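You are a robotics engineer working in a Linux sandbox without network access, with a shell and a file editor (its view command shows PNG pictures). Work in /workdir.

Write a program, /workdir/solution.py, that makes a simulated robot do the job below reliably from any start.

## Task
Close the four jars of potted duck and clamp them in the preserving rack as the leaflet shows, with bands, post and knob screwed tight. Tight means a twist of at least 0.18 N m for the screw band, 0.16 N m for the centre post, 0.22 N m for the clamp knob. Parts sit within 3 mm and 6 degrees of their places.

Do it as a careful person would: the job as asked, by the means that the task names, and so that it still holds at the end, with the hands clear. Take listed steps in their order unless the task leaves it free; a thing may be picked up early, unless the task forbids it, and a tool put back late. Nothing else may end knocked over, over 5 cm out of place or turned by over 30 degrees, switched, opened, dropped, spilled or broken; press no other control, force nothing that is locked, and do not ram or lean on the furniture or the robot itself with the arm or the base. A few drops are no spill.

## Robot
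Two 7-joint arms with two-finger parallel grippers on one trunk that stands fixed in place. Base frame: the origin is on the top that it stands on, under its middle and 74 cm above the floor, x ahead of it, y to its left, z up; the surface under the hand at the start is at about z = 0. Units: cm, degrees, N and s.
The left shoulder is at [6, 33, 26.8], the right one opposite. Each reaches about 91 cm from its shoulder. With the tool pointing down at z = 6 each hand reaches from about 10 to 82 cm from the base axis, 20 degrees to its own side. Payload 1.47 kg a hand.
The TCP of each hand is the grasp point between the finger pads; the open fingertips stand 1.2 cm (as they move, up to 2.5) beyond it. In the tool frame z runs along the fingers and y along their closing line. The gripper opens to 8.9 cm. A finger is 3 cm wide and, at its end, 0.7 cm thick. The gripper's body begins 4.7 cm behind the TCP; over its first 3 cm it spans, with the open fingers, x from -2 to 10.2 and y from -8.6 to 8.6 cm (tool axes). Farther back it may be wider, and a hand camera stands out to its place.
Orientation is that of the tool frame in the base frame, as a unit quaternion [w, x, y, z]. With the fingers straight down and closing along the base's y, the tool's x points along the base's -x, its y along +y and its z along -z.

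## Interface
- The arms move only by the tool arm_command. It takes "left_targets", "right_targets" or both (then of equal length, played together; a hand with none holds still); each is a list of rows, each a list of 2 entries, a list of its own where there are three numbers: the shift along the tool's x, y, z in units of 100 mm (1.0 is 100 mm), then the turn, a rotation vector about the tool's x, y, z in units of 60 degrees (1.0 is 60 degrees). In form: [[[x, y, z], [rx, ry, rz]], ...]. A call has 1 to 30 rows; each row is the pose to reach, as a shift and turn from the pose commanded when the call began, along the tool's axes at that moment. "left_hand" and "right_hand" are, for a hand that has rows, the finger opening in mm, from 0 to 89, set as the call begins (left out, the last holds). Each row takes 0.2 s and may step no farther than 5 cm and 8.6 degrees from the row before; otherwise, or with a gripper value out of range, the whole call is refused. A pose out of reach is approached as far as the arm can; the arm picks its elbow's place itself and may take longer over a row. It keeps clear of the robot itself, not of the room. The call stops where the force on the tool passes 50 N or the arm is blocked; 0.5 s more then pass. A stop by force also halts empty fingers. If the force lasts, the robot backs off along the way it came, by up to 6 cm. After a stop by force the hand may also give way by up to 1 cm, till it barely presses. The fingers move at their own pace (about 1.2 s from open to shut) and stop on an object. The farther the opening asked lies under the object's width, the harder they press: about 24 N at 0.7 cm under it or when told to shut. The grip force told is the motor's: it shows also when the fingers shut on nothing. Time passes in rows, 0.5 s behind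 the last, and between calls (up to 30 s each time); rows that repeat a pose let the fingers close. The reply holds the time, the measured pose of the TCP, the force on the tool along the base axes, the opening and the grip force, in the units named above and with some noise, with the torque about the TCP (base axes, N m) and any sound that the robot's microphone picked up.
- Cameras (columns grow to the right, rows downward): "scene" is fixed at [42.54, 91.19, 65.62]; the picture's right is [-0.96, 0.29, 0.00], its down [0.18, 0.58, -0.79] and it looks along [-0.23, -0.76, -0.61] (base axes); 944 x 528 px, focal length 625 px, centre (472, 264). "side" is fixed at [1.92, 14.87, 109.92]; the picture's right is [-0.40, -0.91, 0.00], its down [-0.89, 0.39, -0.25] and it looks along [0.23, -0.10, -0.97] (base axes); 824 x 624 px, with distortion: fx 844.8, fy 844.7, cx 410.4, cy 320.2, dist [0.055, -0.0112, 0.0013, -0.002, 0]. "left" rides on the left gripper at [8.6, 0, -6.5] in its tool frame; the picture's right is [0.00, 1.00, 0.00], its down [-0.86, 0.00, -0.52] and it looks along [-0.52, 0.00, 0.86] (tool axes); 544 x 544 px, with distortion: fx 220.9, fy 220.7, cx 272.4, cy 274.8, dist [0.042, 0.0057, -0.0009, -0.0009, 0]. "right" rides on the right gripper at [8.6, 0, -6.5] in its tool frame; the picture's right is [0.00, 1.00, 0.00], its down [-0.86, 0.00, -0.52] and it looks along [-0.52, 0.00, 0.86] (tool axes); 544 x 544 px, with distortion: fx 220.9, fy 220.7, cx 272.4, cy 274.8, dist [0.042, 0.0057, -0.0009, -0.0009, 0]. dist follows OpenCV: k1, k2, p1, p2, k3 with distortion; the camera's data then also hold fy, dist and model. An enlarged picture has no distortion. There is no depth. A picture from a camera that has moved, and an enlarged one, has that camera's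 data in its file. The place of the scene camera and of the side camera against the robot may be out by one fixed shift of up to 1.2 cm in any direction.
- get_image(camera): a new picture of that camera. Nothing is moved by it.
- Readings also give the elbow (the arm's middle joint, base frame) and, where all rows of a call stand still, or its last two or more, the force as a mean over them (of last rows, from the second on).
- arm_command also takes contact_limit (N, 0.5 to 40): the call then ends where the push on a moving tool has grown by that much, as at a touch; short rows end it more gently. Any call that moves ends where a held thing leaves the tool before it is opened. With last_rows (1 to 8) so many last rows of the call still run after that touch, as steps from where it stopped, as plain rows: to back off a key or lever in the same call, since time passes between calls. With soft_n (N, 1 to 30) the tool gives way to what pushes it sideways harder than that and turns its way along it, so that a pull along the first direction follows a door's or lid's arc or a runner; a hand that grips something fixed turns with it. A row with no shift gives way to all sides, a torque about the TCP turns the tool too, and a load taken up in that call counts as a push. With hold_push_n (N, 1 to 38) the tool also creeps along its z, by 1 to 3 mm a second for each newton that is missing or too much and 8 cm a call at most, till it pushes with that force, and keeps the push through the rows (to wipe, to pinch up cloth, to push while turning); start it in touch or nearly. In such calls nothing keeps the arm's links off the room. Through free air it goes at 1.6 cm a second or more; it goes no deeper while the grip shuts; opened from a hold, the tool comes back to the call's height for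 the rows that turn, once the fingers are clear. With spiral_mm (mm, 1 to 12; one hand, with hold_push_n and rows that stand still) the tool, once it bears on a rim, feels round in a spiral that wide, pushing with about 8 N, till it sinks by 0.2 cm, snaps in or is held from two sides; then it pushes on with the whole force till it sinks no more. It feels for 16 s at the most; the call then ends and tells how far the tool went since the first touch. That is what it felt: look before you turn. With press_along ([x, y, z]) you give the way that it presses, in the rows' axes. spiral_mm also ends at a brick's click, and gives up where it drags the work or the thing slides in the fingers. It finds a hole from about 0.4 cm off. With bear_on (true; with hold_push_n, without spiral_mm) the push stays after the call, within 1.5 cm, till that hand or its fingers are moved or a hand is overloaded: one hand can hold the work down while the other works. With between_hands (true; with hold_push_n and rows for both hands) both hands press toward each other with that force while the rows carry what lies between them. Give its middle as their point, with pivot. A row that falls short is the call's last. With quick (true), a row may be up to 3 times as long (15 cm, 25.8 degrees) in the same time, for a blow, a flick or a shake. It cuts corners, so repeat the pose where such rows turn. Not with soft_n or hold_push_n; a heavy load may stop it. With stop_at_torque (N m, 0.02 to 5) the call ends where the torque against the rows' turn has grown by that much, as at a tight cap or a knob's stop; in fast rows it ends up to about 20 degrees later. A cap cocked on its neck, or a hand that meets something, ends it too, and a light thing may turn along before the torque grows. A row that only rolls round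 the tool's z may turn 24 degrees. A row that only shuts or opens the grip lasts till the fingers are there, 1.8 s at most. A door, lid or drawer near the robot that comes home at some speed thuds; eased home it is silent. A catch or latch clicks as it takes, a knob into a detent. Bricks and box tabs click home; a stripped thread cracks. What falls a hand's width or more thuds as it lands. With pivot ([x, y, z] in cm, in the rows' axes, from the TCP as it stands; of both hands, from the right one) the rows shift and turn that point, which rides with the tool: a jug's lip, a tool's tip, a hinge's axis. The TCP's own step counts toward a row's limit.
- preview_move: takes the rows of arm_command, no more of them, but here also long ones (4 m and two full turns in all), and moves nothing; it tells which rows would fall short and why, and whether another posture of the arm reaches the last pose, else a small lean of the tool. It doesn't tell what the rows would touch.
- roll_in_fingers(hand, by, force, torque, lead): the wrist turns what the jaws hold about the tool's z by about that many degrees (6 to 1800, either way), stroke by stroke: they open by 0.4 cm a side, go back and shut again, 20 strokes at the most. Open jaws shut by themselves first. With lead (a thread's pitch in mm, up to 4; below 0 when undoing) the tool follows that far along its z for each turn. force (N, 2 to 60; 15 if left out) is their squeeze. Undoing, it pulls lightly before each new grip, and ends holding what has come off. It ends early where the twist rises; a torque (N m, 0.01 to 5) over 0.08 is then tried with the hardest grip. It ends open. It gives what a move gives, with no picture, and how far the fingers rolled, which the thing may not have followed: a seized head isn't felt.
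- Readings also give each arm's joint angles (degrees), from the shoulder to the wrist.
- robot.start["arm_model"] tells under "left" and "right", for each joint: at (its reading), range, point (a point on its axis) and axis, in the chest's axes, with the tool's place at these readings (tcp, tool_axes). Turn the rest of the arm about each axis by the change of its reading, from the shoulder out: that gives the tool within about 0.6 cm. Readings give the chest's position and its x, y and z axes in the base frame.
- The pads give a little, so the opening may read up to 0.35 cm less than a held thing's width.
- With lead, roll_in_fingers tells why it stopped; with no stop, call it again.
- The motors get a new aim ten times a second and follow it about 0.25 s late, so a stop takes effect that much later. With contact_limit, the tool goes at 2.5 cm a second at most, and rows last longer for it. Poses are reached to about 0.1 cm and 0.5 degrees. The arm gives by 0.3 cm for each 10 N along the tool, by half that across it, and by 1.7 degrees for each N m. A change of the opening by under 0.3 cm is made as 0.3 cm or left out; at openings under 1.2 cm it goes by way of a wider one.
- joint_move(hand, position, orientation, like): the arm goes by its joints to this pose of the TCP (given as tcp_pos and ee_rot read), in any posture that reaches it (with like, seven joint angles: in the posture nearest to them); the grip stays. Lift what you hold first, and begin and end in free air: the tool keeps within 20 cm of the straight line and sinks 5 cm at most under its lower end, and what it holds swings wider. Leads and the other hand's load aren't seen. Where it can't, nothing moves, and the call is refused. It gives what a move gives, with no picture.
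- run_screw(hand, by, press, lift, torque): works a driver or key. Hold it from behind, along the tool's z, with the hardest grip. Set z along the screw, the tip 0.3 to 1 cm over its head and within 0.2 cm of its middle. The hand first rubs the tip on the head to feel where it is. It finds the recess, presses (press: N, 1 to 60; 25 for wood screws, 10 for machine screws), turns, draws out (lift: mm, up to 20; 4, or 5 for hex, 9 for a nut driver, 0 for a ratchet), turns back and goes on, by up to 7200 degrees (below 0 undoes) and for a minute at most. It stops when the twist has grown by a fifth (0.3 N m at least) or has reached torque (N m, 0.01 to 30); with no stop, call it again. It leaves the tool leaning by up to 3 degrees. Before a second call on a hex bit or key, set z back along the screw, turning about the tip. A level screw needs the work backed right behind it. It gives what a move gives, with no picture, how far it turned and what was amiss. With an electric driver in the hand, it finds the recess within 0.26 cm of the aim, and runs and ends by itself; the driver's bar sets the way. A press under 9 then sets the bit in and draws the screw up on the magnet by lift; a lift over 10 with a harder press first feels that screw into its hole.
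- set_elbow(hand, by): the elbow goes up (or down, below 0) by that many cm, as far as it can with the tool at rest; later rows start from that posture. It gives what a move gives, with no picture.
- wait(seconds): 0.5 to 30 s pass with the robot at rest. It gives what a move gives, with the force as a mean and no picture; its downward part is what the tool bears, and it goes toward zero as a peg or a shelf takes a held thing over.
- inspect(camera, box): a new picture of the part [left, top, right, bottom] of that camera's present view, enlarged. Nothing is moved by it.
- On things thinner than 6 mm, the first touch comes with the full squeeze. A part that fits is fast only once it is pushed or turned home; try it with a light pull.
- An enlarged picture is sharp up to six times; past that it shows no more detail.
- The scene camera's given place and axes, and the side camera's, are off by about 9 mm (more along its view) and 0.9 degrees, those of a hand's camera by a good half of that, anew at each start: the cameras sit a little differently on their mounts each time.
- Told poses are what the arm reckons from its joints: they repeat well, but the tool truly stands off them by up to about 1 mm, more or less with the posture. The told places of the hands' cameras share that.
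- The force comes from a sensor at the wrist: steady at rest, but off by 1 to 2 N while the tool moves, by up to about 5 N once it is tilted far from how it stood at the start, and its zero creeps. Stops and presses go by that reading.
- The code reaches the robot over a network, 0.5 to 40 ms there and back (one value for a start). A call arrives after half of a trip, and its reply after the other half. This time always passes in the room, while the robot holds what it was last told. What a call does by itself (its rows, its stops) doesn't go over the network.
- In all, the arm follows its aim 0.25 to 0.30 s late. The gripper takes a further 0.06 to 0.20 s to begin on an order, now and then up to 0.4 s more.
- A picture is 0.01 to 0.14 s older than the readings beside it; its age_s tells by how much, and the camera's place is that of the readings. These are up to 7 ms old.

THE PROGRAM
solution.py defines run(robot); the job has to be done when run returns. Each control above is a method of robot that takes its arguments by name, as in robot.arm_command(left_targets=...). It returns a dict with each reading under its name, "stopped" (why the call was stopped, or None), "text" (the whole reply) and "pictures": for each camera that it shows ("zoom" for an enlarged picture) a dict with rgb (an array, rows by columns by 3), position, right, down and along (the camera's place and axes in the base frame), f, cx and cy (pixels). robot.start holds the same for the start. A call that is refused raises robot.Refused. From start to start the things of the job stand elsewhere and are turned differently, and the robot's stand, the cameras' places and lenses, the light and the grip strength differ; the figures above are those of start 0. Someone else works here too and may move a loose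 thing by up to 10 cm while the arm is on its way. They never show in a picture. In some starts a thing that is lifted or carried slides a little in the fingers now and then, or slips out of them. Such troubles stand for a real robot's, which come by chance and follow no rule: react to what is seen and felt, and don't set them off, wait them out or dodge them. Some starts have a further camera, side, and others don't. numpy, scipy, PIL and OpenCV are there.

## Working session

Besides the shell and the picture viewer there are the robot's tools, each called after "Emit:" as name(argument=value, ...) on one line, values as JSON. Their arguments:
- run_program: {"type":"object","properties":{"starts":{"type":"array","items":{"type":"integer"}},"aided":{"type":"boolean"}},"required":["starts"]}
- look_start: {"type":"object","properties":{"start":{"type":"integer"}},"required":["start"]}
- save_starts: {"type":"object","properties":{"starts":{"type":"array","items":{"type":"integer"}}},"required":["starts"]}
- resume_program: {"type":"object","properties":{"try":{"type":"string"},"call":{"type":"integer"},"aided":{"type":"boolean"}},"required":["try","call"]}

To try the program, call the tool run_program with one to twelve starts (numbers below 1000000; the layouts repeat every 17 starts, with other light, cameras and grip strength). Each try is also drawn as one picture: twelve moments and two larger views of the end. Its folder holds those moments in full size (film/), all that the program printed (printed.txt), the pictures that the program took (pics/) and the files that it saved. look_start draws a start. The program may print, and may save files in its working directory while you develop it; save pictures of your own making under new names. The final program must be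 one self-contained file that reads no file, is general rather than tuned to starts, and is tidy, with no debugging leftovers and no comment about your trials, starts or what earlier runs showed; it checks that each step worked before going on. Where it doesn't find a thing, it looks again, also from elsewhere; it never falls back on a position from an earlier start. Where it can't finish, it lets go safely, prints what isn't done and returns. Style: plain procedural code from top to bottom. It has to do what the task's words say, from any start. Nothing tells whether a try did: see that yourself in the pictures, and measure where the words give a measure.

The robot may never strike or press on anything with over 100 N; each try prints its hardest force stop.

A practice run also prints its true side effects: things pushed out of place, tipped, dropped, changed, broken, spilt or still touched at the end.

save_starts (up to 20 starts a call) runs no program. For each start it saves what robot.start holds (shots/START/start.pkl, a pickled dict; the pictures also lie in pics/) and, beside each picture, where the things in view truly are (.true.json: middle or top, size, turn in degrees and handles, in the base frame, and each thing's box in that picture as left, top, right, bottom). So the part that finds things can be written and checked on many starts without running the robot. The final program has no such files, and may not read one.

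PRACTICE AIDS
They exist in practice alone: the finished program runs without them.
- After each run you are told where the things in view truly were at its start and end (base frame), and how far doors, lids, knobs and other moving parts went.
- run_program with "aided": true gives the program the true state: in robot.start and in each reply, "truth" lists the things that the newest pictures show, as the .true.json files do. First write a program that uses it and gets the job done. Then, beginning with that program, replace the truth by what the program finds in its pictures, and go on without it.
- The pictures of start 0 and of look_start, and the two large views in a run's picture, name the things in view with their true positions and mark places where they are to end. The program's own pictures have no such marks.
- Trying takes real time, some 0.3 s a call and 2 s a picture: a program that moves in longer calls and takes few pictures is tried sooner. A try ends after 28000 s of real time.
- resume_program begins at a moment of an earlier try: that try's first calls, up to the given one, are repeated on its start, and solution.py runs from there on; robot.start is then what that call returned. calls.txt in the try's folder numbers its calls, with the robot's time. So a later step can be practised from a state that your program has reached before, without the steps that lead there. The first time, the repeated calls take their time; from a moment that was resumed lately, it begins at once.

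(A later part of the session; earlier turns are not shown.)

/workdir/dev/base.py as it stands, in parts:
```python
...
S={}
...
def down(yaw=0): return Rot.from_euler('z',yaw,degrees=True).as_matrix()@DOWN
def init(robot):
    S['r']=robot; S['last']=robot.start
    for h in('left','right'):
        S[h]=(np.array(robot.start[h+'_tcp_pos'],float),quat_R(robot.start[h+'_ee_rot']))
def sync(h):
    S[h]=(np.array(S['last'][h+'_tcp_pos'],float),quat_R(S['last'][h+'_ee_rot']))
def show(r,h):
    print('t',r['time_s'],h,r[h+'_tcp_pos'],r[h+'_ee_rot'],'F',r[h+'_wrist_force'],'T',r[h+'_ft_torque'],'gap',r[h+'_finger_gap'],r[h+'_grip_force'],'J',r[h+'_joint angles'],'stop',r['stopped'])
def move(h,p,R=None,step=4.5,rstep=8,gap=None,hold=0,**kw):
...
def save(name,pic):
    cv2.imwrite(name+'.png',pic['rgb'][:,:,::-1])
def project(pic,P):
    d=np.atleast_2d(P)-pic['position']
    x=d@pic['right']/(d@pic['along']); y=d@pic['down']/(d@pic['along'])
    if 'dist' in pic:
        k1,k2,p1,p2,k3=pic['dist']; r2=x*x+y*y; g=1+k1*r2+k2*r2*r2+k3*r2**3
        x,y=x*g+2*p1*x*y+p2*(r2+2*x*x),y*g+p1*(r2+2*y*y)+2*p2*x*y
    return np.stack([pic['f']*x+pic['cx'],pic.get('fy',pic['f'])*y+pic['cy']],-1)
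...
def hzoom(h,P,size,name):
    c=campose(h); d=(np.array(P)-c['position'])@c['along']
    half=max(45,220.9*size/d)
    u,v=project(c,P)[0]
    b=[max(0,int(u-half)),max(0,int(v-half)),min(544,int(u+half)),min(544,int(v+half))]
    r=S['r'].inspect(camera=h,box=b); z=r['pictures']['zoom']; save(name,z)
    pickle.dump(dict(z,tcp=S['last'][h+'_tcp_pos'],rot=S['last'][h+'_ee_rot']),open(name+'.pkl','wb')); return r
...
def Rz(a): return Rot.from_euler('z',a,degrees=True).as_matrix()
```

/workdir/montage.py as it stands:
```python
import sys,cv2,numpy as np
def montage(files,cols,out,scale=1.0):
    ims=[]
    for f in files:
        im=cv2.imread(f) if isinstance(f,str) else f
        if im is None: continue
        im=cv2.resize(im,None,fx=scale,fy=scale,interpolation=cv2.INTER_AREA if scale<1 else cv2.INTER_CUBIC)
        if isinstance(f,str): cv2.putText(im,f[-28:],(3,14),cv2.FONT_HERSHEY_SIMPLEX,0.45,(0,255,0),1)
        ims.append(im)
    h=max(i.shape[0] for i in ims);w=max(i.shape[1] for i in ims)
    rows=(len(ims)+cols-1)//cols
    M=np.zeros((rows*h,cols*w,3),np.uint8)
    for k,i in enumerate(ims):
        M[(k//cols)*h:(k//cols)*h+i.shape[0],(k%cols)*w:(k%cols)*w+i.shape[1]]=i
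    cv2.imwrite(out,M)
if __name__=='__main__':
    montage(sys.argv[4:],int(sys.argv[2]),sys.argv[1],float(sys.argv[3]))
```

```bash
cd /workdir/runs/003_start0; cut -c1-200 printed.txt | head -30; python3 ../../montage.py ../../v/m1.png 4 0.9 rack0.png rack1.png stud1.png post0.png post1.png post2.png post3.png post5.png jar0.png jar1.png band0.png band1.png lid0.png lid1.png cross1.png knob1.png
```

```text
<class 'list'>
t 1.8 left [40.4, 16.98, 14.05] [-0.001, -0.001, 1.0, 0.001] F [0.4, 0.1, 0.2] T [-0.02, 0.06, 0.0] gap 8.88 0.1 J [59.9, -12.0, -34.7, 143.0, -9.3, 47.4, -147.8] stop None
t 3.1 left [31.79, 17.01, 11.95] [0.0, -0.001, 1.0, 0.0] F [0.4, -0.2, -0.1] T [0.03, 0.07, 0.0] gap 8.88 0.1 J [57.3, -25.5, -26.9, 158.5, -15.9, 45.6, -135.9] stop None
t 4.3 left [27.76, 17.0, 7.98] [0.0, -0.001, 1.0, 0.0] F [0.0, 0.0, 0.3] T [0.0, 0.01, 0.0] gap 8.88 0.1 J [57.3, -25.6, -24.7, 167.2, -17.2, 37.6, -131.4] stop None
t 6.4 left [31.82, 17.01, 12.01] [-0.001, -0.381, 0.924, 0.0] F [-0.1, -0.3, 0.1] T [0.05, -0.01, -0.01] gap 8.88 0.1 J [50.2, -24.3, -19.5, 158.7, -11.1, 45.0, -95.0] stop None
t 9.7 left [31.76, 17.01, 12.0] [-0.001, 0.384, 0.923, 0.0] F [0.3, -0.3, 0.1] T [0.04, 0.05, 0.0] gap 8.88 0.1 J [67.9, -28.4, -37.9, 158.0, -23.4, 47.7, -175.4] stop None
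t 13.9 left [31.78, 16.97, 11.99] [-0.001, -0.706, 0.708, 0.001] F [0.2, 0.4, 0.1] T [-0.07, 0.03, 0.0] gap 8.88 0.0 J [42.5, -23.4, -11.2, 158.7, -6.3, 44.6, -53.4] stop None
t 19.2 left [31.8, 16.95, 12.0] [-0.001, 0.644, 0.765, -0.001] F [0.1, -0.2, 0.3] T [0.03, 0.02, 0.0] gap 8.88 0.0 J [111.1, -80.5, -70.2, 151.9, -68.0, 90.7, -175.3] stop None
t 22.2 left [31.79, 16.98, 21.98] [0.001, 0.0, 1.0, 0.0] F [-0.1, -0.1, 0.1] T [0.01, -0.02, 0.0] gap 8.88 0.2 J [103.5, -64.0, -52.9, 144.0, -45.9, 87.9, -104.5] stop None
t 25.5 left [32.46, 53.59, 22.07] [0.0, 0.001, 1.0, 0.0] F [0.0, -0.2, 0.2] T [0.03, -0.01, 0.0] gap 8.88 0.0 J [63.9, -95.6, -52.9, 135.0, -65.9, 119.6, -156.7] stop None
t 27.3 left [32.44, 53.7, 15.06] [0.0, 0.001, 1.0, -0.001] F [0.3, -0.3, 0.4] T [0.06, 0.04, 0.0] gap 8.88 0.0 J [57.0, -99.5, -63.8, 142.5, -74.5, 113.3, -159.6] stop None
t 28.7 left [32.71, 37.13, 15.06] [0.0, 0.001, 1.0, 0.002] F [0.2, 0.2, 0.2] T [-0.04, 0.03, 0.0] gap 8.88 0.0 J [71.9, -93.4, -61.1, 154.4, -65.0, 105.4, -131.3] stop None
t 30.1 left [43.74, 37.25, 13.96] [-0.001, 0.001, 1.0, 0.0] F [-0.1, 0.1, 0.4] T [-0.02, -0.01, -0.01] gap 8.88 0.0 J [89.2, -86.8, -71.0, 136.0, -73.8, 100.7, -132.8] stop None
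t 31.1 left [35.73, 37.2, 16.02] [0.003, 0.001, 1.0, 0.0] F [0.2, 0.0, 0.3] T [0.0, 0.04, 0.0] gap 8.88 0.0 J [77.1, -90.5, -62.0, 148.7, -66.0, 104.3, -131.3] stop None
t 33.3 left [35.51, 53.6, 16.02] [0.0, 0.001, 1.0, 0.0] F [0.3, -0.2, 0.4] T [0.03, 0.04, 0.0] gap 8.88 0.1 J [63.1, -95.9, -64.1, 137.5, -74.3, 111.7, -157.9] stop None
t 35.5 left [35.4, 53.71, 8.48] [0.0, 0.001, 1.0, 0.0] F [0.4, -0.3, 0.3] T [0.04, 0.06, 0.0] gap 4.99 0.0 J [57.3, -97.4, -76.9, 142.7, -84.0, 103.8, -160.2] stop None
t 37.1 left [35.4, 53.71, 8.54] [0.0, 0.001, 1.0, 0.0] F [0.3, -0.2, 0.5] T [0.01, 0.06, -0.01] gap 2.48 24.0 J [57.3, -97.3, -76.8, 142.7, -83.9, 103.8, -160.2] stop None
t 38.9 left [35.42, 53.75, 18.03] [0.0, 0.001, 1.0, 0.0] F [0.1, 0.1, -1.1] T [-0.01, 0.02, -0.01] gap 2.48 23.6 J [62.4, -91.1, -62.3, 135.8, -70.2, 109.8, -158.7] stop None
t 40.7 right [36.78, -8.82, 9.99] [0.0, 0.0, 1.0, 0.0] F [0.4, -0.2, 0.3] T [0.03, 0.06, -0.01] gap 8.88 0.1 J [87.7, -4.1, -49.7, 143.4, -4.9, 39.4, -138.2] stop None
t 42.1 right [25.17, -8.85, 7.05] [0.0, 0.0, 1.0, 0.0] F [0.3, -0.1, 0.0] T [0.03, 0.04, 0.0] gap 8.88 0.1 J [88.3, -16.7, -40.2, 160.4, -19.4, 33.9, -114.5] stop None
t 43.6 right [29.77, -16.61, 9.66] [0.0, 0.0, 1.0, 0.001] F [0.2, 0.0, 0.0] T [0.01, 0.03, -0.01] gap 8.88 0.1 J [74.2, -29.6, -43.8, 162.0, -29.3, 44.2, -123.8] stop None
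t 45.0 right [18.2, -16.59, 6.59] [0.001, 0.0, 1.0, 0.0] F [0.3, -0.1, 0.0] T [0.03, 0.04, 0.0] gap 8.88 0.0 J [73.3, -44.0, -31.1, 179.4, -30.9, 44.5, -107.1] stop None
t 47.2 right [47.37, -5.95, 9.74] [0.0, 0.0, 1.0, 0.0] F [0.1, -0.2, 0.2] T [0.03, 0.01, -0.01] gap 8.88 0.1 J [79.9, 22.2, -49.1, 120.6, 23.0, 46.9, -163.2] stop None
t 48.6 right [35.78, -5.99, 6.79] [0.0, 0.0, 1.0, 0.0] F [0.3, -0.3, 0.1] T [0.04, 0.04, 0.0] gap 8.88 0.0 J [94.2, 6.1, -51.4, 142.5, 8.5, 33.9, -144.1] stop None
t 50.6 right [35.97, -29.33, 9.13] [0.0, 0.0, 1.0, 0.001] F [0.2, 0.0, -0.1] T [0.0, 0.03, 0.0] gap 8.88 0.0 J [60.9, -32.2, -58.6, 158.9, -38.8, 46.4, -144.2] stop None
t 52.0 right [24.39, -29.31, 6.03] [0.001, 0.0, 1.0, 0.0] F [0.3, -0.2, 0.3] T [0.03, 0.05, 0.0] gap 8.88 0.0 J [39.7, -55.4, -47.6, 181.2, -48.2, 54.5, -139.2] stop None
t 53.7 right [30.0, -14.97, 20.01] [0.0, 0.0, 1.0, -0.002] F [0.2, 0.1, -0.1] T [0.0, 0.02, 0.0] gap 8.88 0.1 J [72.8, -38.3, -32.1, 150.2, -21.3, 65.3, -124.1] stop None
t 56.2 left [31.72, 16.99, 17.93] [0.0, 0.001, 1.0, 0.0] F [-0.1, 0.0, -0.7] T [0.0, 0.0, -0.01] gap 2.48 23.8 J [104.2, -66.3, -58.7, 148.5, -51.8, 84.6, -102.5] stop None
t 57.6 left [31.73, 17.06, 10.96] [0.0, 0.001, 1.0, 0.0] F [0.1, -0.1, -0.5] T [0.02, 0.01, -0.01] gap 2.48 23.8 J [104.7, -65.2, -70.9, 154.1, -62.4, 75.7, -100.6] stop None
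[{'name': 'preserving rack', 'centre': [31.8, 17.0, 1.0], 'size': [19.6, 19.6, 2.0], 'yaw': -80.0, 'tilt': 0, 'foot_top_z': [0.0, 2.1]}, {'name': 'potted duck jar', 'centre': [19.6, 44.8, 4.5], 'size'
```

View /workdir/v/m1.png

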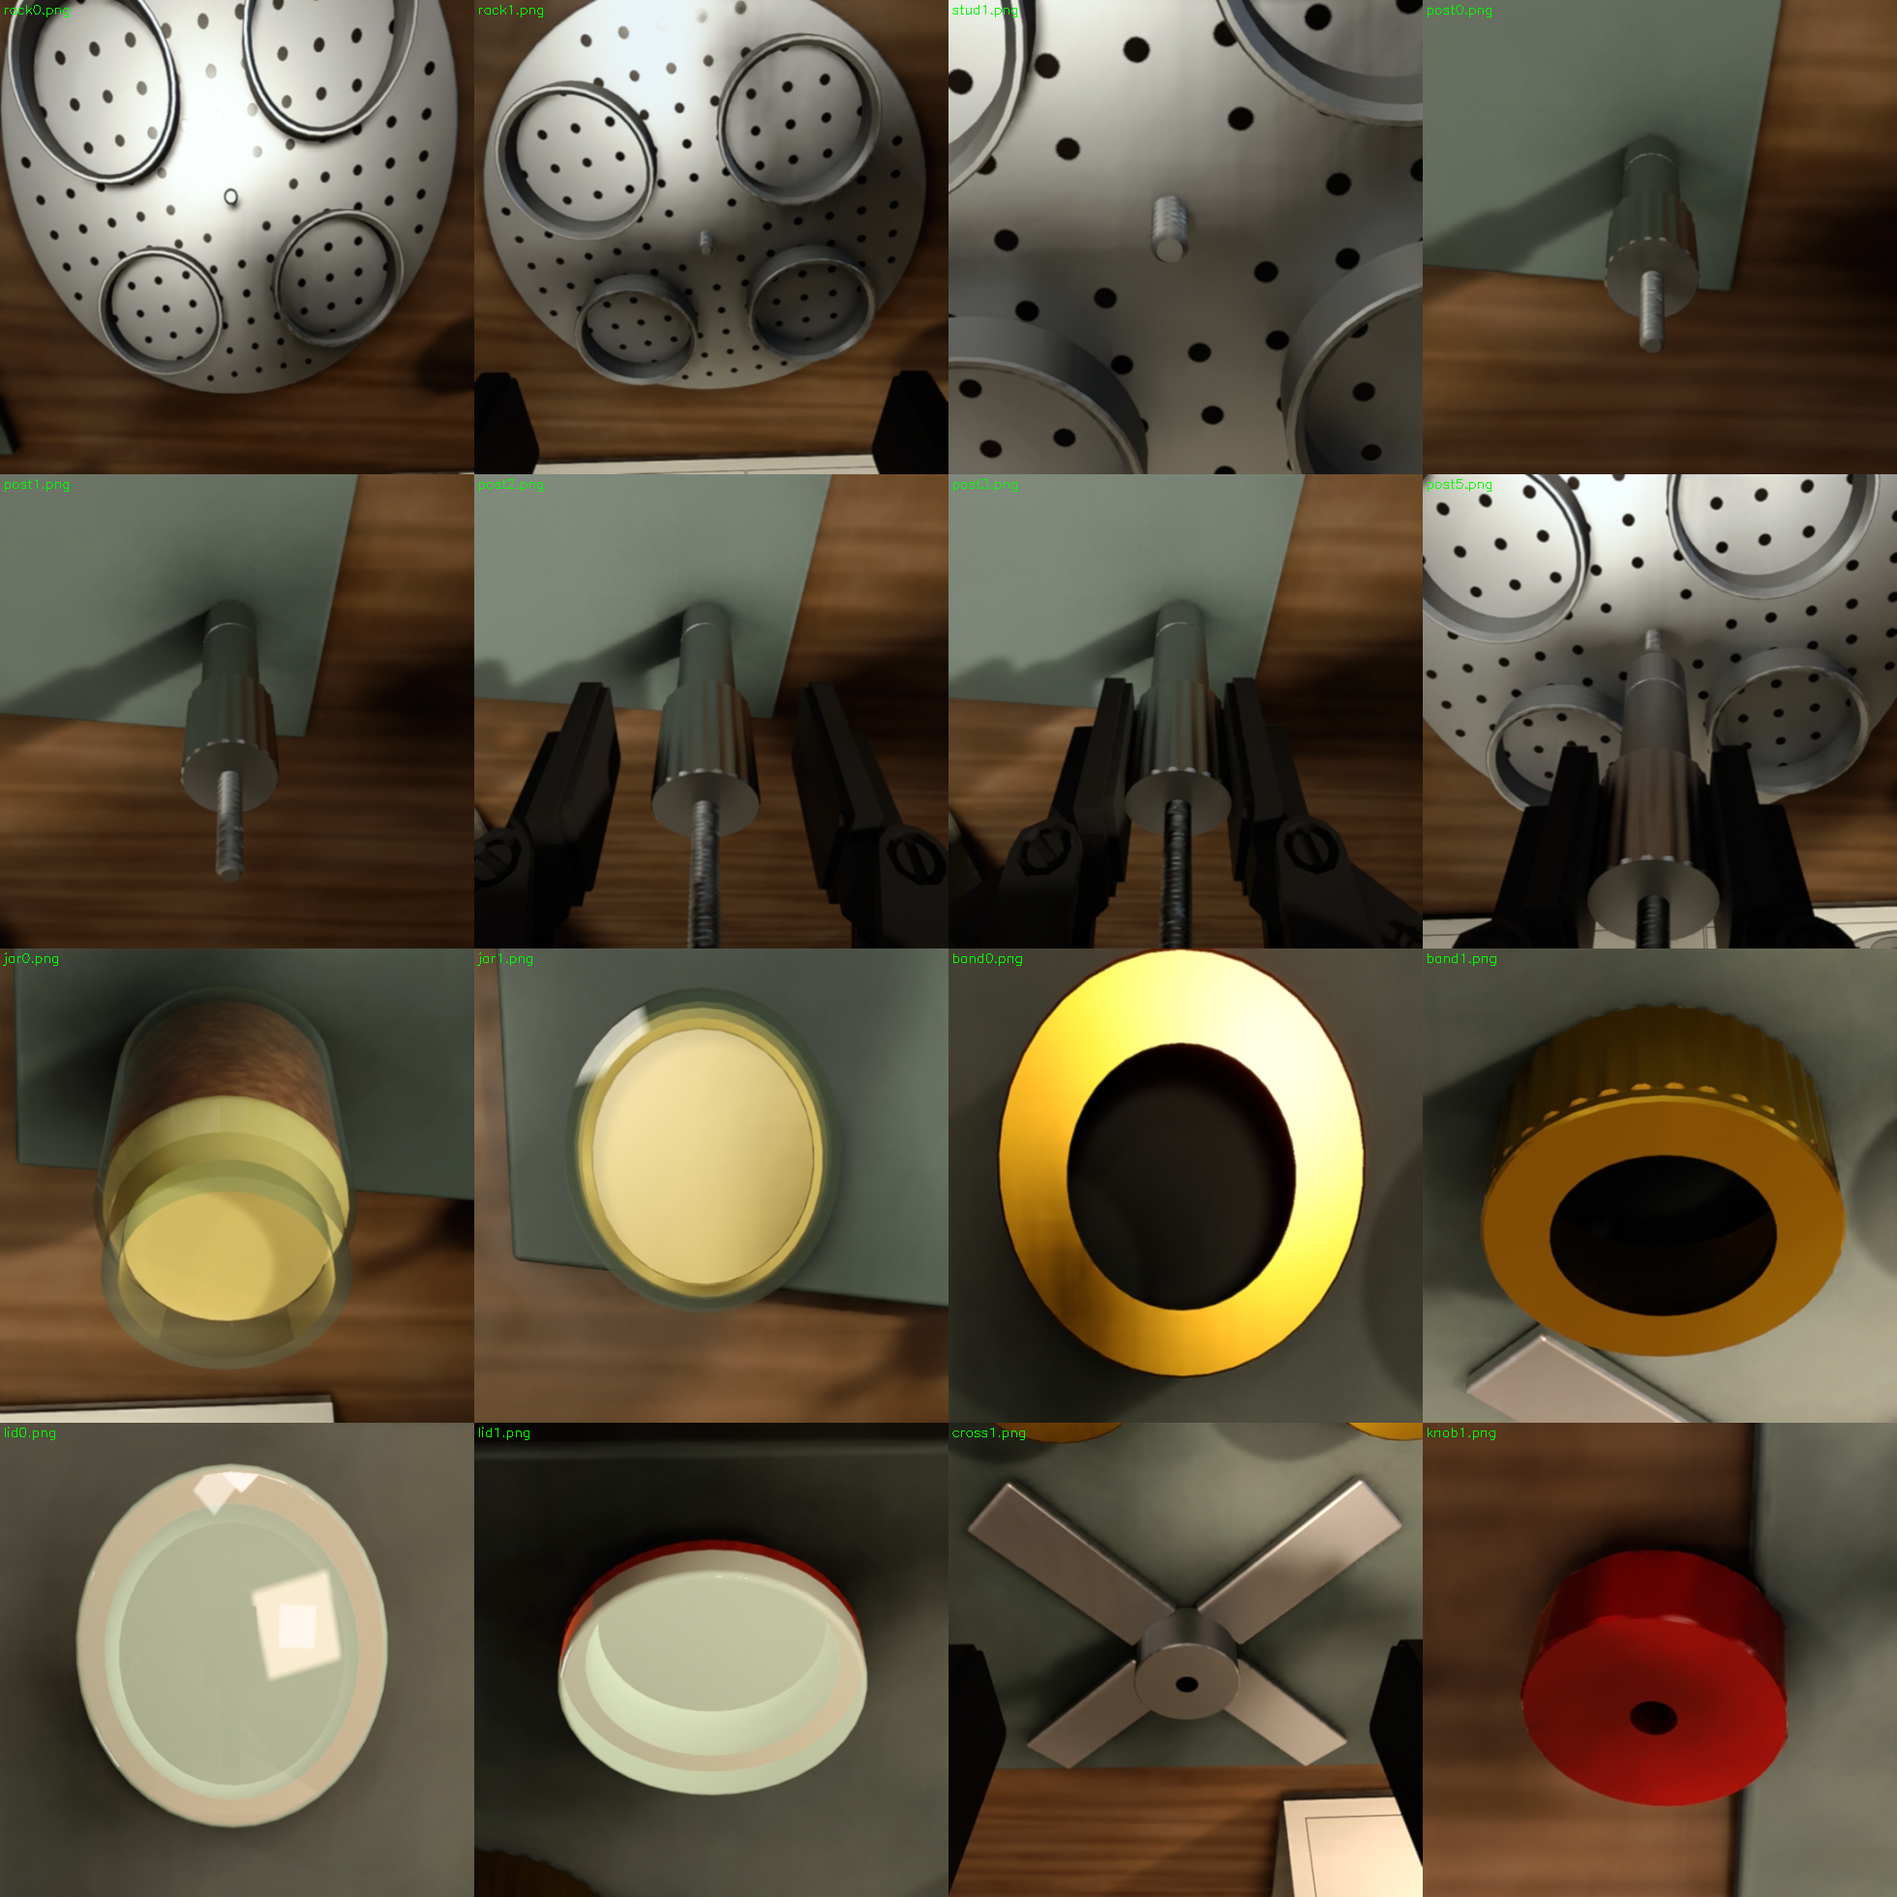

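```bash
cd /workdir; cat >> dev/base.py <<'EOF'
def extra(r):
    skip=('time_s','left_tcp','left_ee','left_wrist','left_ft','left_finger','left_grip','left_joint a','left_elbow','right_tcp','right_ee','right_wrist','right_ft','right_finger','right_grip','right_joint a','right_elbow','chest')
    print('   >>',' | '.join(l for l in r['text'].split('\n') if not l.startswith(skip)))
def truth(*names):
    r=S['r'].inspect(camera='scene',box=[0,0,900,520]) if 0 else S['r'].get_image(camera='scene')
    for t in r['truth']:
        if any(n in t['name'] for n in names): print('   TRUE',t['name'],t['centre'],t['yaw'],t['tilt'],t['foot_top_z'])
def roll(h,**kw):
    r=S['r'].roll_in_fingers(hand=h,**kw); S['last']=r; sync(h); print('roll',kw); show(r,h); extra(r); return r
EOF
cat dev/base.py > solution.py; cat >> solution.py <<'EOF'
def run(robot):
    init(robot)
    rack=np.array([31.8,17,0]); 
    r=move('left',rack+[0,0,10.2],down(0),hold=1); extra(r)
    r=move('left',rack+[0,0,7.5],down(0),step=0.1,contact_limit=4); extra(r); truth('post','rack')
    hzoom('left',rack+[0,0,2],3,'a0')
    for i in range(4):
        r=roll('left',by=720,lead=1,torque=0.2,force=15); print([ (k,v) for k,v in r.items() if not k.startswith(('left','right','text','pict','truth'))]); truth('post','rack')
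        hzoom('left',rack+[0,0,2],3,'b%d'%i)
EOF
```

```text
(no output)
```

Emit:
resume_program(try="003_start0", call=59, aided=true)

```text
start 0: the program ran to its end; ended at 196 s after 16 calls; force stops 0; side effects: none; picture: runs/004_start0/film.png
truly, at the start (base frame, cm): preserving rack middle [31.8, 17.0, 1.0], turned -80.0 degrees; potted duck jar middle [19.6, 44.8, 4.5], turned -24.0 degrees; glass lid middle [15.9, -2.9, 0.8], turned -113.0 degrees; potted duck jar middle [23.8, 35.9, 4.5], turned 32.0 degrees; glass lid middle [1.3, -19.5, 0.7], turned 138.0 degrees; potted duck jar middle [35.7, 37.2, 4.5], turned 81.0 degrees; glass lid middle [21.2, -16.6, 1.6], turned -90.0 degrees; potted duck jar middle [20.3, 53.6, 4.5], turned 46.0 degrees; glass lid middle [13.0, -14.0, 0.7], turned 157.0 degrees; hold-down cross middle [38.8, -6.0, 1.8], turned -90.0 degrees; screw band middle [28.2, -1.0, 2.0], turned 90.0 degrees; screw band middle [28.2, -8.8, 2.0], turned 90.0 degrees; screw band middle [28.9, -21.0, 2.0], turned -159.0 degrees; screw band middle [40.0, -29.0, 1.7], turned -127.0 degrees; centre post middle [35.4, 53.7, 6.4], turned 84.0 degrees; clamp knob middle [27.4, -29.3, 1.1], turned -120.0 degrees
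truly, at the end (base frame, cm): preserving rack middle [31.8, 17.0, 1.0], turned -79.0 degrees; potted duck jar middle [19.6, 44.8, 4.5], turned -24.0 degrees; glass lid middle [15.9, -2.9, 0.8], turned -113.0 degrees; potted duck jar middle [23.8, 35.9, 4.5], turned 32.0 degrees; glass lid middle [1.3, -19.5, 0.7], turned 138.0 degrees; potted duck jar middle [35.7, 37.2, 4.5], turned 81.0 degrees; glass lid middle [21.2, -16.6, 1.6], turned -90.0 degrees; potted duck jar middle [20.3, 53.6, 4.5], turned 46.0 degrees; glass lid middle [13.0, -14.0, 0.7], turned 157.0 degrees; hold-down cross middle [38.8, -6.0, 1.8], turned -90.0 degrees; screw band middle [28.2, -1.0, 2.0], turned 90.0 degrees; screw band middle [28.2, -8.8, 2.0], turned 90.0 degrees; screw band middle [28.9, -21.0, 2.0], turned -159.0 degrees; screw band middle [40.0, -29.0, 1.7], turned -127.0 degrees; centre post middle [31.8, 17.0, 6.2], turned 83.0 degrees; clamp knob middle [27.4, -29.3, 1.1], turned -120.0 degrees
1.8, 17.0, 6.4] 80.0 0 [0.9, 11.9]
roll {'by': 720, 'lead': 1, 'torque': 0.2, 'force': 15}
t 171.8 left [31.77, 16.96, 8.31] [0.001, -0.571, 0.821, 0.004] F [0.3, -0.4, 0.4] T [0.05, 0.04, -0.01] gap 3.79 0.0 J [50.9, -17.5, -20.5, 160.8, -10.8, 36.5, -70.3] stop the twist at the wrist rose to the torque asked for
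   >> left_mean force: [0.32, -0.42, 0.39] | right_mean force: [0.28, -0.25, -0.06] | fingers rolled: 668.0 | strokes: 6 | stopped: the twist at the wrist rose to the torque asked for
[('stopped', 'the twist at the wrist rose to the torque asked for'), ('time_s', 171.8), ('chest position', [-0.01, 0.01, 26.78]), ('chest axes', [[1.0, 0.0, 0.0], [0.0, 1.0, 0.0], [0.0, 0.0, 1.0]]), ('fingers rolled', 668.0), ('strokes', 6)]
   TRUE preserving rack [31.8, 17.0, 1.0] -79.0 0 [0.0, 2.1]
   TRUE centre post [31.8, 17.0, 6.2] 85.0 0 [0.7, 11.7]
roll {'by': 720, 'lead': 1, 'torque': 0.2, 'force': 15}
t 184.2 left [31.76, 16.94, 8.29] [0.002, -0.554, 0.832, 0.004] F [0.4, -0.3, 0.3] T [0.05, 0.06, -0.01] gap 3.79 0.0 J [50.9, -17.5, -20.5, 160.8, -10.8, 36.4, -72.7] stop the twist at the wrist rose to the torque asked for
   >> left_mean force: [0.32, -0.39, 0.32] | right_mean force: [0.27, -0.27, -0.05] | fingers rolled: 1.0 | strokes: 2 | stopped: the twist at the wrist rose to the torque asked for
[('stopped', 'the twist at the wrist rose to the torque asked for'), ('time_s', 184.2), ('chest position', [-0.01, 0.01, 26.78]), ('chest axes', [[1.0, 0.0, 0.0], [0.0, 1.0, 0.0], [0.0, 0.0, 1.0]]), ('fingers rolled', 1.0), ('strokes', 2)]
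   TRUE preserving rack [31.8, 17.0, 1.0] -79.0 0 [0.0, 2.1]
   TRUE centre post [31.8, 17.0, 6.2] 83.0 0 [0.7, 11.7]
roll {'by': 720, 'lead': 1, 'torque': 0.2, 'force': 15}
t 196.2 left [31.76, 16.95, 8.28] [0.002, -0.546, 0.838, 0.003] F [0.2, -0.1, 0.2] T [0.02, 0.02, -0.01] gap 3.79 0.1 J [50.7, -17.5, -20.3, 160.9, -10.7, 36.3, -73.9] stop the twist at the wrist rose to the torque asked for
   >> left_mean force: [0.11, -0.16, 0.19] | right_mean force: [0.22, -0.28, 0.0] | fingers rolled: 1.0 | strokes: 2 | stopped: the twist at the wrist rose to the torque asked for
[('stopped', 'the twist at the wrist rose to the torque asked for'), ('time_s', 196.2), ('chest position', [-0.01, 0.01, 26.78]), ('chest axes', [[1.0, 0.0, 0.0], [0.0, 1.0, 0.0], [0.0, 0.0, 1.0]]), ('fingers rolled', 1.0), ('strokes', 2)]
   TRUE preserving rack [31.8, 17.0, 1.0] -79.0 0 [0.0, 2.1]
   TRUE centre post [31.8, 17.0, 6.2] 83.0 0 [0.7, 11.7]
```

```bash
cd /workdir/runs/004_start0; grep -v "^\[(" printed.txt | cut -c1-260 | head -20; cat calls.txt | tail -18
```

```text
t 58.6 left [31.83, 17.01, 10.24] [0.0, 0.001, 1.0, 0.0] F [0.1, -0.1, -1.3] T [0.02, 0.01, 0.0] gap 2.48 24.0 J [105.1, -64.8, -72.5, 154.3, -63.6, 74.6, -100.4] stop None
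   >> left joints allow a turn about the tool's z of: [80.0, -310.0]
t 62.4 left [31.84, 17.01, 8.69] [0.0, 0.001, 1.0, 0.0] F [-1.7, -0.2, -0.3] T [0.06, 0.03, -0.02] gap 2.48 23.7 J [105.8, -64.0, -75.8, 155.0, -66.1, 72.3, -99.8] stop stopped in row 16 (left hand): the force on the tool changed by as much as was asked; the c
   >> left joints allow a turn about the tool's z of: [80.0, -310.0] | stopped in row 16 (left hand): the force on the tool changed by as much as was asked; the commanded pose now lies on the row's line, as far along as the tool got
   TRUE preserving rack [31.8, 17.0, 1.0] -79.0 0 [0.0, 2.1]
   TRUE centre post [31.8, 17.0, 6.6] 82.0 0 [1.1, 12.1]
roll {'by': 720, 'lead': 1, 'torque': 0.2, 'force': 15}
t 112.9 left [31.86, 16.99, 8.5] [-0.001, 0.001, 1.0, 0.003] F [0.1, -0.2, 0.2] T [0.02, 0.02, -0.01] gap 3.79 0.1 J [72.6, -22.3, -44.3, 159.9, -25.2, 39.6, -129.7] stop None
   >> left_mean force: [-0.03, -0.35, 0.25] | right_mean force: [0.27, -0.18, -0.07] | fingers rolled: 720.0 | strokes: 5
   TRUE preserving rack [31.8, 17.0, 1.0] -80.0 0 [0.0, 2.1]
   TRUE centre post [31.8, 17.0, 6.4] 80.0 0 [0.9, 11.9]
roll {'by': 720, 'lead': 1, 'torque': 0.2, 'force': 15}
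t 171.8 left [31.77, 16.96, 8.31] [0.001, -0.571, 0.821, 0.004] F [0.3, -0.4, 0.4] T [0.05, 0.04, -0.01] gap 3.79 0.0 J [50.9, -17.5, -20.5, 160.8, -10.8, 36.5, -70.3] stop the twist at the wrist rose to the torque asked for
   >> left_mean force: [0.32, -0.42, 0.39] | right_mean force: [0.28, -0.25, -0.06] | fingers rolled: 668.0 | strokes: 6 | stopped: the twist at the wrist rose to the torque asked for
   TRUE preserving rack [31.8, 17.0, 1.0] -79.0 0 [0.0, 2.1]
   TRUE centre post [31.8, 17.0, 6.2] 85.0 0 [0.7, 11.7]
roll {'by': 720, 'lead': 1, 'torque': 0.2, 'force': 15}
t 184.2 left [31.76, 16.94, 8.29] [0.002, -0.554, 0.832, 0.004] F [0.4, -0.3, 0.3] T [0.05, 0.06, -0.01] gap 3.79 0.0 J [50.9, -17.5, -20.5, 160.8, -10.8, 36.4, -72.7] stop the twist at the wrist rose to the torque asked for
   >> left_mean force: [0.32, -0.39, 0.32] | right_mean force: [0.27, -0.27, -0.05] | fingers rolled: 1.0 | strokes: 2 | stopped: the twist at the wrist rose to the torque asked for
   TRUE preserving rack [31.8, 17.0, 1.0] -79.0 0 [0.0, 2.1]
58 56.2 s arm_command
59 57.6 s arm_command
60 58.6 s arm_command
61 62.4 s arm_command
62 62.5 s get_image
63 62.5 s inspect
64 112.9 s roll_in_fingers
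65 112.9 s get_image
66 112.9 s inspect
67 171.8 s roll_in_fingers
68 171.8 s get_image
69 171.8 s inspect
70 184.2 s roll_in_fingers
71 184.2 s get_image
72 184.2 s inspect
73 196.2 s roll_in_fingers
74 196.2 s get_image
75 196.3 s inspect
```

```bash
cd /workdir; cat > dev/cal0.py <<'EOF'
import sys; sys.path.insert(0,'dev'); from base import *
from scipy.optimize import least_squares
from scipy import ndimage as ndi
def ortho(pic,c,z,half,res):
    n=int(2*half/res); g=(np.arange(n)-(n-1)/2)*res
    X,Y=np.meshgrid(c[0]+g,c[1]+g,indexing='ij')
    uv=project(pic,np.stack([X.ravel(),Y.ravel(),np.full(X.size,z)],1)).reshape(n,n,2).astype(np.float32)-0.5
    return cv2.remap(pic['rgb'],uv[...,0],uv[...,1],cv2.INTER_LINEAR),g
if __name__=='__main__':
    ims=[]
    for k in range(8):
        p=pickle.load(open(f'runs/003_start0/rack{k}.pkl','rb'))
        o,g=ortho(p,[31.8,17],0.7,11,0.045); ims.append(o[:,:,::-1].copy())
    sys.path.insert(0,'.'); from montage import montage
    montage(ims,4,'v/m1.png')
EOF
python3 dev/cal0.py
```

```text
(no output)
```

View /workdir/v/m1.png

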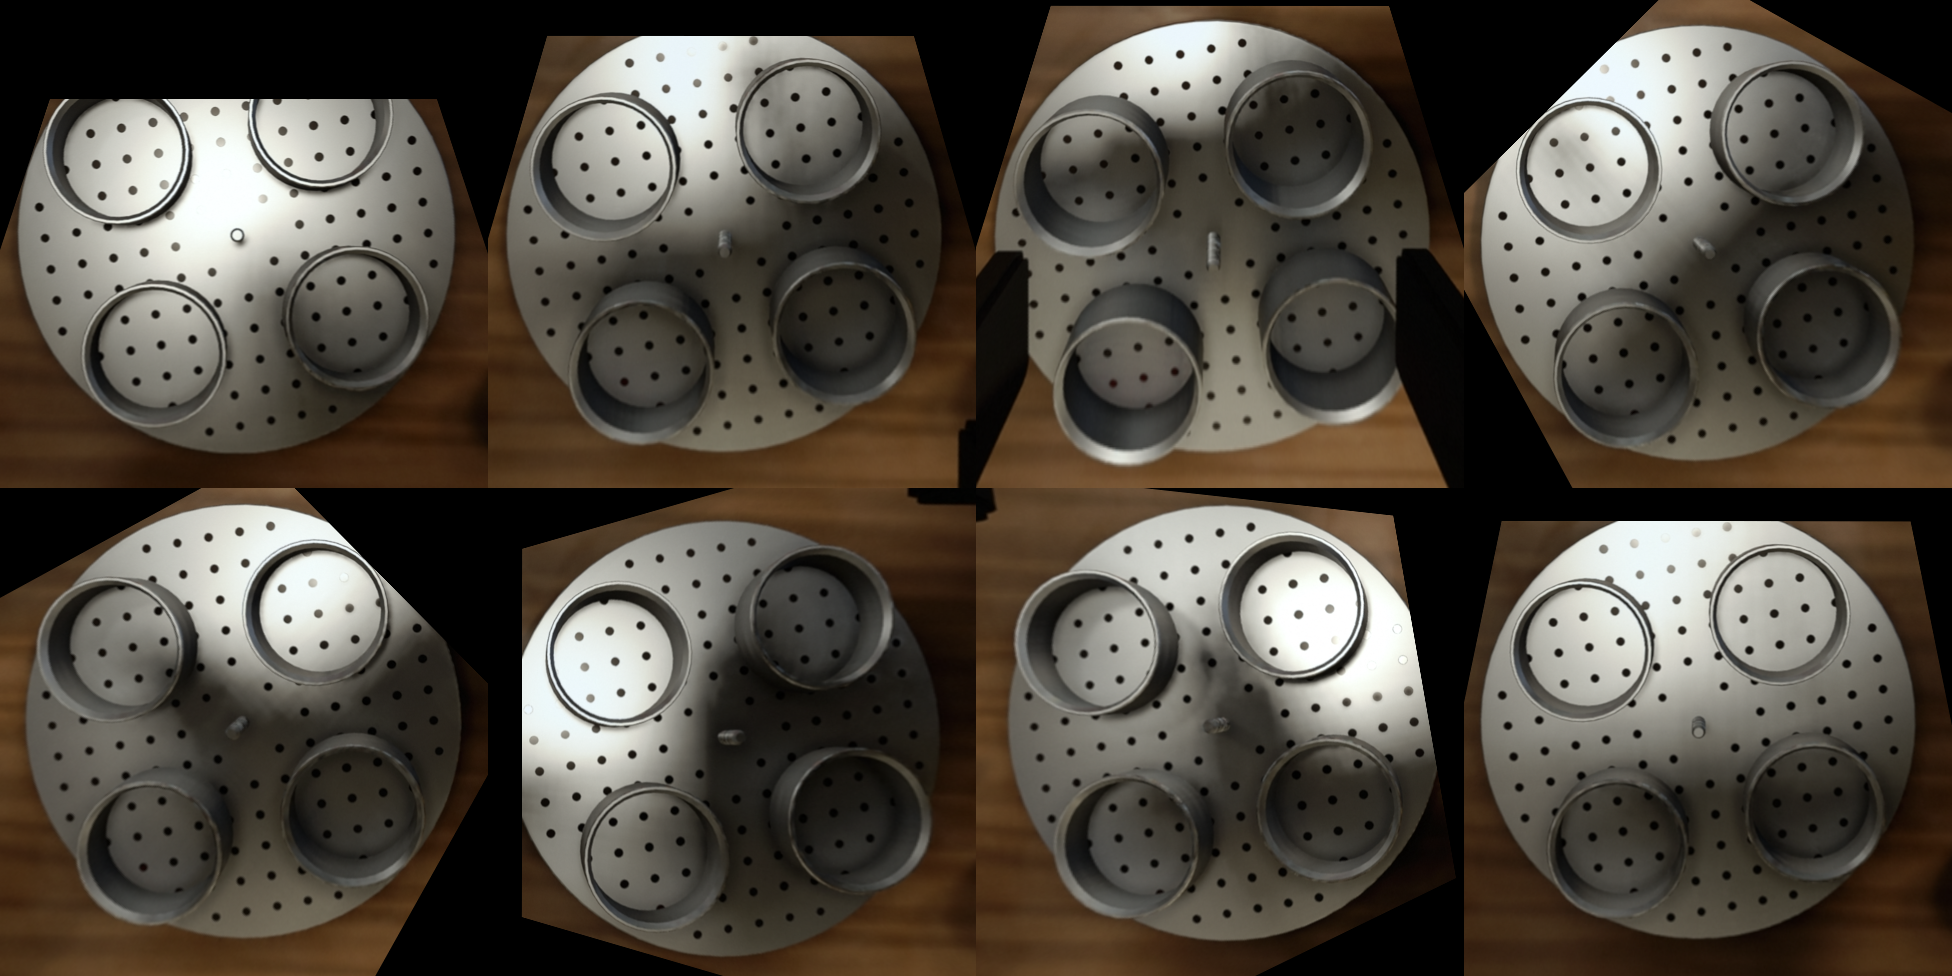

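```bash
cd /workdir; cat > dev/cal1.py <<'EOF'
import sys; sys.path.insert(0,'dev'); from cal0 import *
pics=[pickle.load(open(f'runs/003_start0/rack{k}.pkl','rb')) for k in range(8)]
res=0.035
obs=[]
for p in pics:
    o,g=ortho(p,[31.8,17],0.7,10.5,res)
    L=np.log(o.astype(np.float32).mean(2)+8)
    d=cv2.GaussianBlur(L,(0,0),0.28/res)-cv2.GaussianBlur(L,(0,0),0.11/res)
    # ring min
    rr=int(0.33/res); k=np.zeros((2*rr+1,)*2,np.uint8); cv2.circle(k,(rr,rr),rr,1,1)
    Ls=cv2.GaussianBlur(L,(0,0),0.06/res)
    con=cv2.erode(Ls,k)-Ls
    pk=(d==ndi.maximum_filter(d,15))&(con>0.25)
    pts=[]
    for i,j in zip(*np.nonzero(pk)):
        if min(i,j)<rr+1 or max(i,j)>len(g)-rr-2: continue
        di=0.5*(d[i-1,j]-d[i+1,j])/(d[i-1,j]-2*d[i,j]+d[i+1,j]); dj=0.5*(d[i,j-1]-d[i,j+1])/(d[i,j-1]-2*d[i,j]+d[i,j+1])
        pts.append([31.8+g[i]+di*res,17+g[j]+dj*res,0.7])
    pts=np.array(pts); uv=project(p,pts)
    q=pts[:,:2]-[31.8,17]
    best=None
    for a in np.radians(np.arange(5,16,0.25)):
      for pit in np.arange(1.3,1.5,0.01):
        w=q@np.array([[np.cos(a),-np.sin(a)],[np.sin(a),np.cos(a)]])/pit
        z=np.exp(2j*np.pi*w).mean(0); s=np.abs(z).sum()
        if best is None or s>best[0]: best=(s,a,pit,w,np.angle(z)/2/np.pi)
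    s,a,pit,w,ph=best; idx=np.round(w-ph); ok=np.abs(w-ph-idx).max(1)<0.15
    print(len(pts),ok.sum(),round(s,2),np.degrees(a),pit,ph)
    obs.append((p,uv[ok],idx[ok]))
def corrected(p,m):
    R=np.stack([p['right'],p['down'],p['along']],1); R2=R@Rot.from_rotvec(m[3:6],degrees=True).as_matrix()
    q=dict(p,position=p['position']+R@m[:3],right=R2[:,0],down=R2[:,1],along=R2[:,2]); return q
def resid(x,per=False):
    out=[]
    for p,uv,idx in obs:
        P=np.c_[idx*x[4],np.zeros(len(idx))]@Rz(x[3]).T+x[:3]
        q=corrected(p,x[5:11])
        e=(project(q,P)-uv)*(((P-q['position'])@q['along'])/q['f'])[:,None]
        out.append(e)
    return out if per else np.concatenate(out).ravel()
x0=np.r_[31.8,17,0.7,10,1.4,np.zeros(6)]
r=least_squares(lambda x:np.r_[resid(x),(x[2]-0.7)*30],x0,loss='soft_l1',f_scale=0.02); print(np.round(r.x,3))
for e in resid(r.x,True): print(len(e),np.round(np.median(e,0),3),np.round(e.std(0),3))
al=set(map(tuple,np.concatenate([o[2] for o in obs]).astype(int)))
for i in range(-7,8): print(''.join('o ' if (i,j) in al else '. ' for j in range(-7,8)))
np.save('dev/m_left0.npy',r.x)
EOF
python3 dev/cal1.py
```

```text
87 86 1.98 10.25 1.4100000000000001 [-0.30337369 -0.16061735]
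102 102 1.98 10.5 1.4000000000000001 [-0.27500006 -0.18408943]
87 87 1.97 10.5 1.4000000000000001 [-0.21479988 -0.16975346]
100 100 1.98 10.5 1.4000000000000001 [-0.0770879  -0.27798456]
100 99 1.97 10.25 1.4100000000000001 [-0.29692573  0.02196505]
102 102 1.97 10.5 1.4100000000000001 [ 0.13462816 -0.27021106]
101 100 1.97 10.5 1.4100000000000001 [-0.22837064  0.16267964]
104 104 1.98 10.25 1.4000000000000001 [-0.34993245 -0.24083388]
[ 3.1767e+01  1.6956e+01  7.0000e-01  1.0500e+01  1.4000e+00  3.3000e-02
  2.0000e-02  2.5100e-01 -5.6500e-01  6.5700e-01  9.8000e-02]
86 [-0.004 -0.003] [0.016 0.02 ]
102 [0.005 0.022] [0.02  0.018]
87 [-0.006 -0.002] [0.014 0.015]
100 [-0.021 -0.019] [0.017 0.019]
99 [-0.003 -0.003] [0.019 0.014]
102 [0.02  0.015] [0.028 0.022]
100 [ 0.005 -0.007] [0.032 0.018]
104 [-0.003 -0.004] [0.016 0.023]
. . . . . . . . . . . . . . . 
. . . . . o o o o o . . . . . 
. . . . o o o o o o o . . . . 
. . . o o o o o o o o o . . . 
. . o o o o o o . o o o o . . 
. o . o o o o o o o o o o o . 
. o o o . o o . o o o o o o . 
. o o o o o . . . o o o o o . 
. o o o . o o . o o o o o o . 
. o o o o o o o o o o o o o . 
. . o o o o o o o o o o o . . 
. . . o o o o o o o o o . . . 
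. . . . o o o o o o o . . . . 
. . . . . o o o o o . . . . . 
. . . . . . . . . . . . . . . 
```

```bash
cd /workdir; cat >> dev/cal1.py <<'EOF'
X=r.x
for p,uv,idx in obs:
    def f(m):
        P=np.c_[idx*1.4,np.zeros(len(idx))]@Rz(X[3]).T+X[:3]
        q=corrected(p,m)
        return ((project(q,P)-uv)*(((P-q['position'])@q['along'])/q['f'])[:,None]).ravel()
    s=least_squares(f,X[5:11],loss='soft_l1',f_scale=0.01); print(np.round(s.x,3),np.round(s.fun.std(),4),round(p['f']),p['age_s'])
def resid2(x,per=False):
    out=[]
    for p,uv,idx in obs:
        P=np.c_[idx*1.4,np.zeros(len(idx))]@Rz(x[3]).T+x[:3]
        q=corrected(p,x[5:11]); k=p['f']/220.9
        q['f']=p['f']*(1+x[4]); q['cx']=p['cx']+x[11]*k; q['cy']=p['cy']+x[12]*k; q['dist']=[x[13],0,0,0,0]
        e=(project(q,P)-uv)*(((P-q['position'])@q['along'])/q['f'])[:,None]
        out.append(e)
    return out if per else np.concatenate(out).ravel()
x0=np.r_[X,0,0,0]; x0[4]=0
r=least_squares(lambda x:np.r_[resid2(x),(x[2]-0.7)*30],x0,loss='soft_l1',f_scale=0.02); print(np.round(r.x,4).tolist())
for e in resid2(r.x,True): print(len(e),np.round(np.median(e,0),3),np.round(e.std(0),3))
EOF
python3 dev/cal1.py | tail -17
```

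```text
[ 0.014 -0.008  0.252 -0.634  0.694  0.131] 0.0182 425 0.022
[ 0.043  0.022  0.236 -0.628  0.646  0.084] 0.0186 486 0.02
[ 0.038  0.013  0.246 -0.578  0.626  0.085] 0.0145 455 0.018
[ 0.035 -0.016  0.225 -0.618  0.592  0.098] 0.0163 486 0.018
[ 0.027  0.02   0.254 -0.557  0.668  0.101] 0.0162 488 0.023
[ 0.109  0.019  0.261 -0.613  0.501  0.09 ] 0.025 486 0.031
[ 0.038  0.027  0.236 -0.526  0.659  0.089] 0.0256 486 0.043
[ 0.034 -0.011  0.244 -0.621  0.657  0.087] 0.0195 688 0.047
[31.7666, 16.956, 0.7, 10.5006, -0.0009, 0.0335, 0.0175, 0.2602, -0.5449, 0.6673, 0.0976, 0.0385, -0.1149, 0.001]
86 [-0.004 -0.003] [0.016 0.02 ]
102 [0.005 0.022] [0.02  0.018]
87 [-0.006 -0.003] [0.014 0.015]
100 [-0.021 -0.019] [0.017 0.019]
99 [-0.003 -0.003] [0.019 0.014]
102 [0.02  0.015] [0.028 0.022]
100 [ 0.005 -0.007] [0.032 0.018]
104 [-0.003 -0.003] [0.016 0.022]
```

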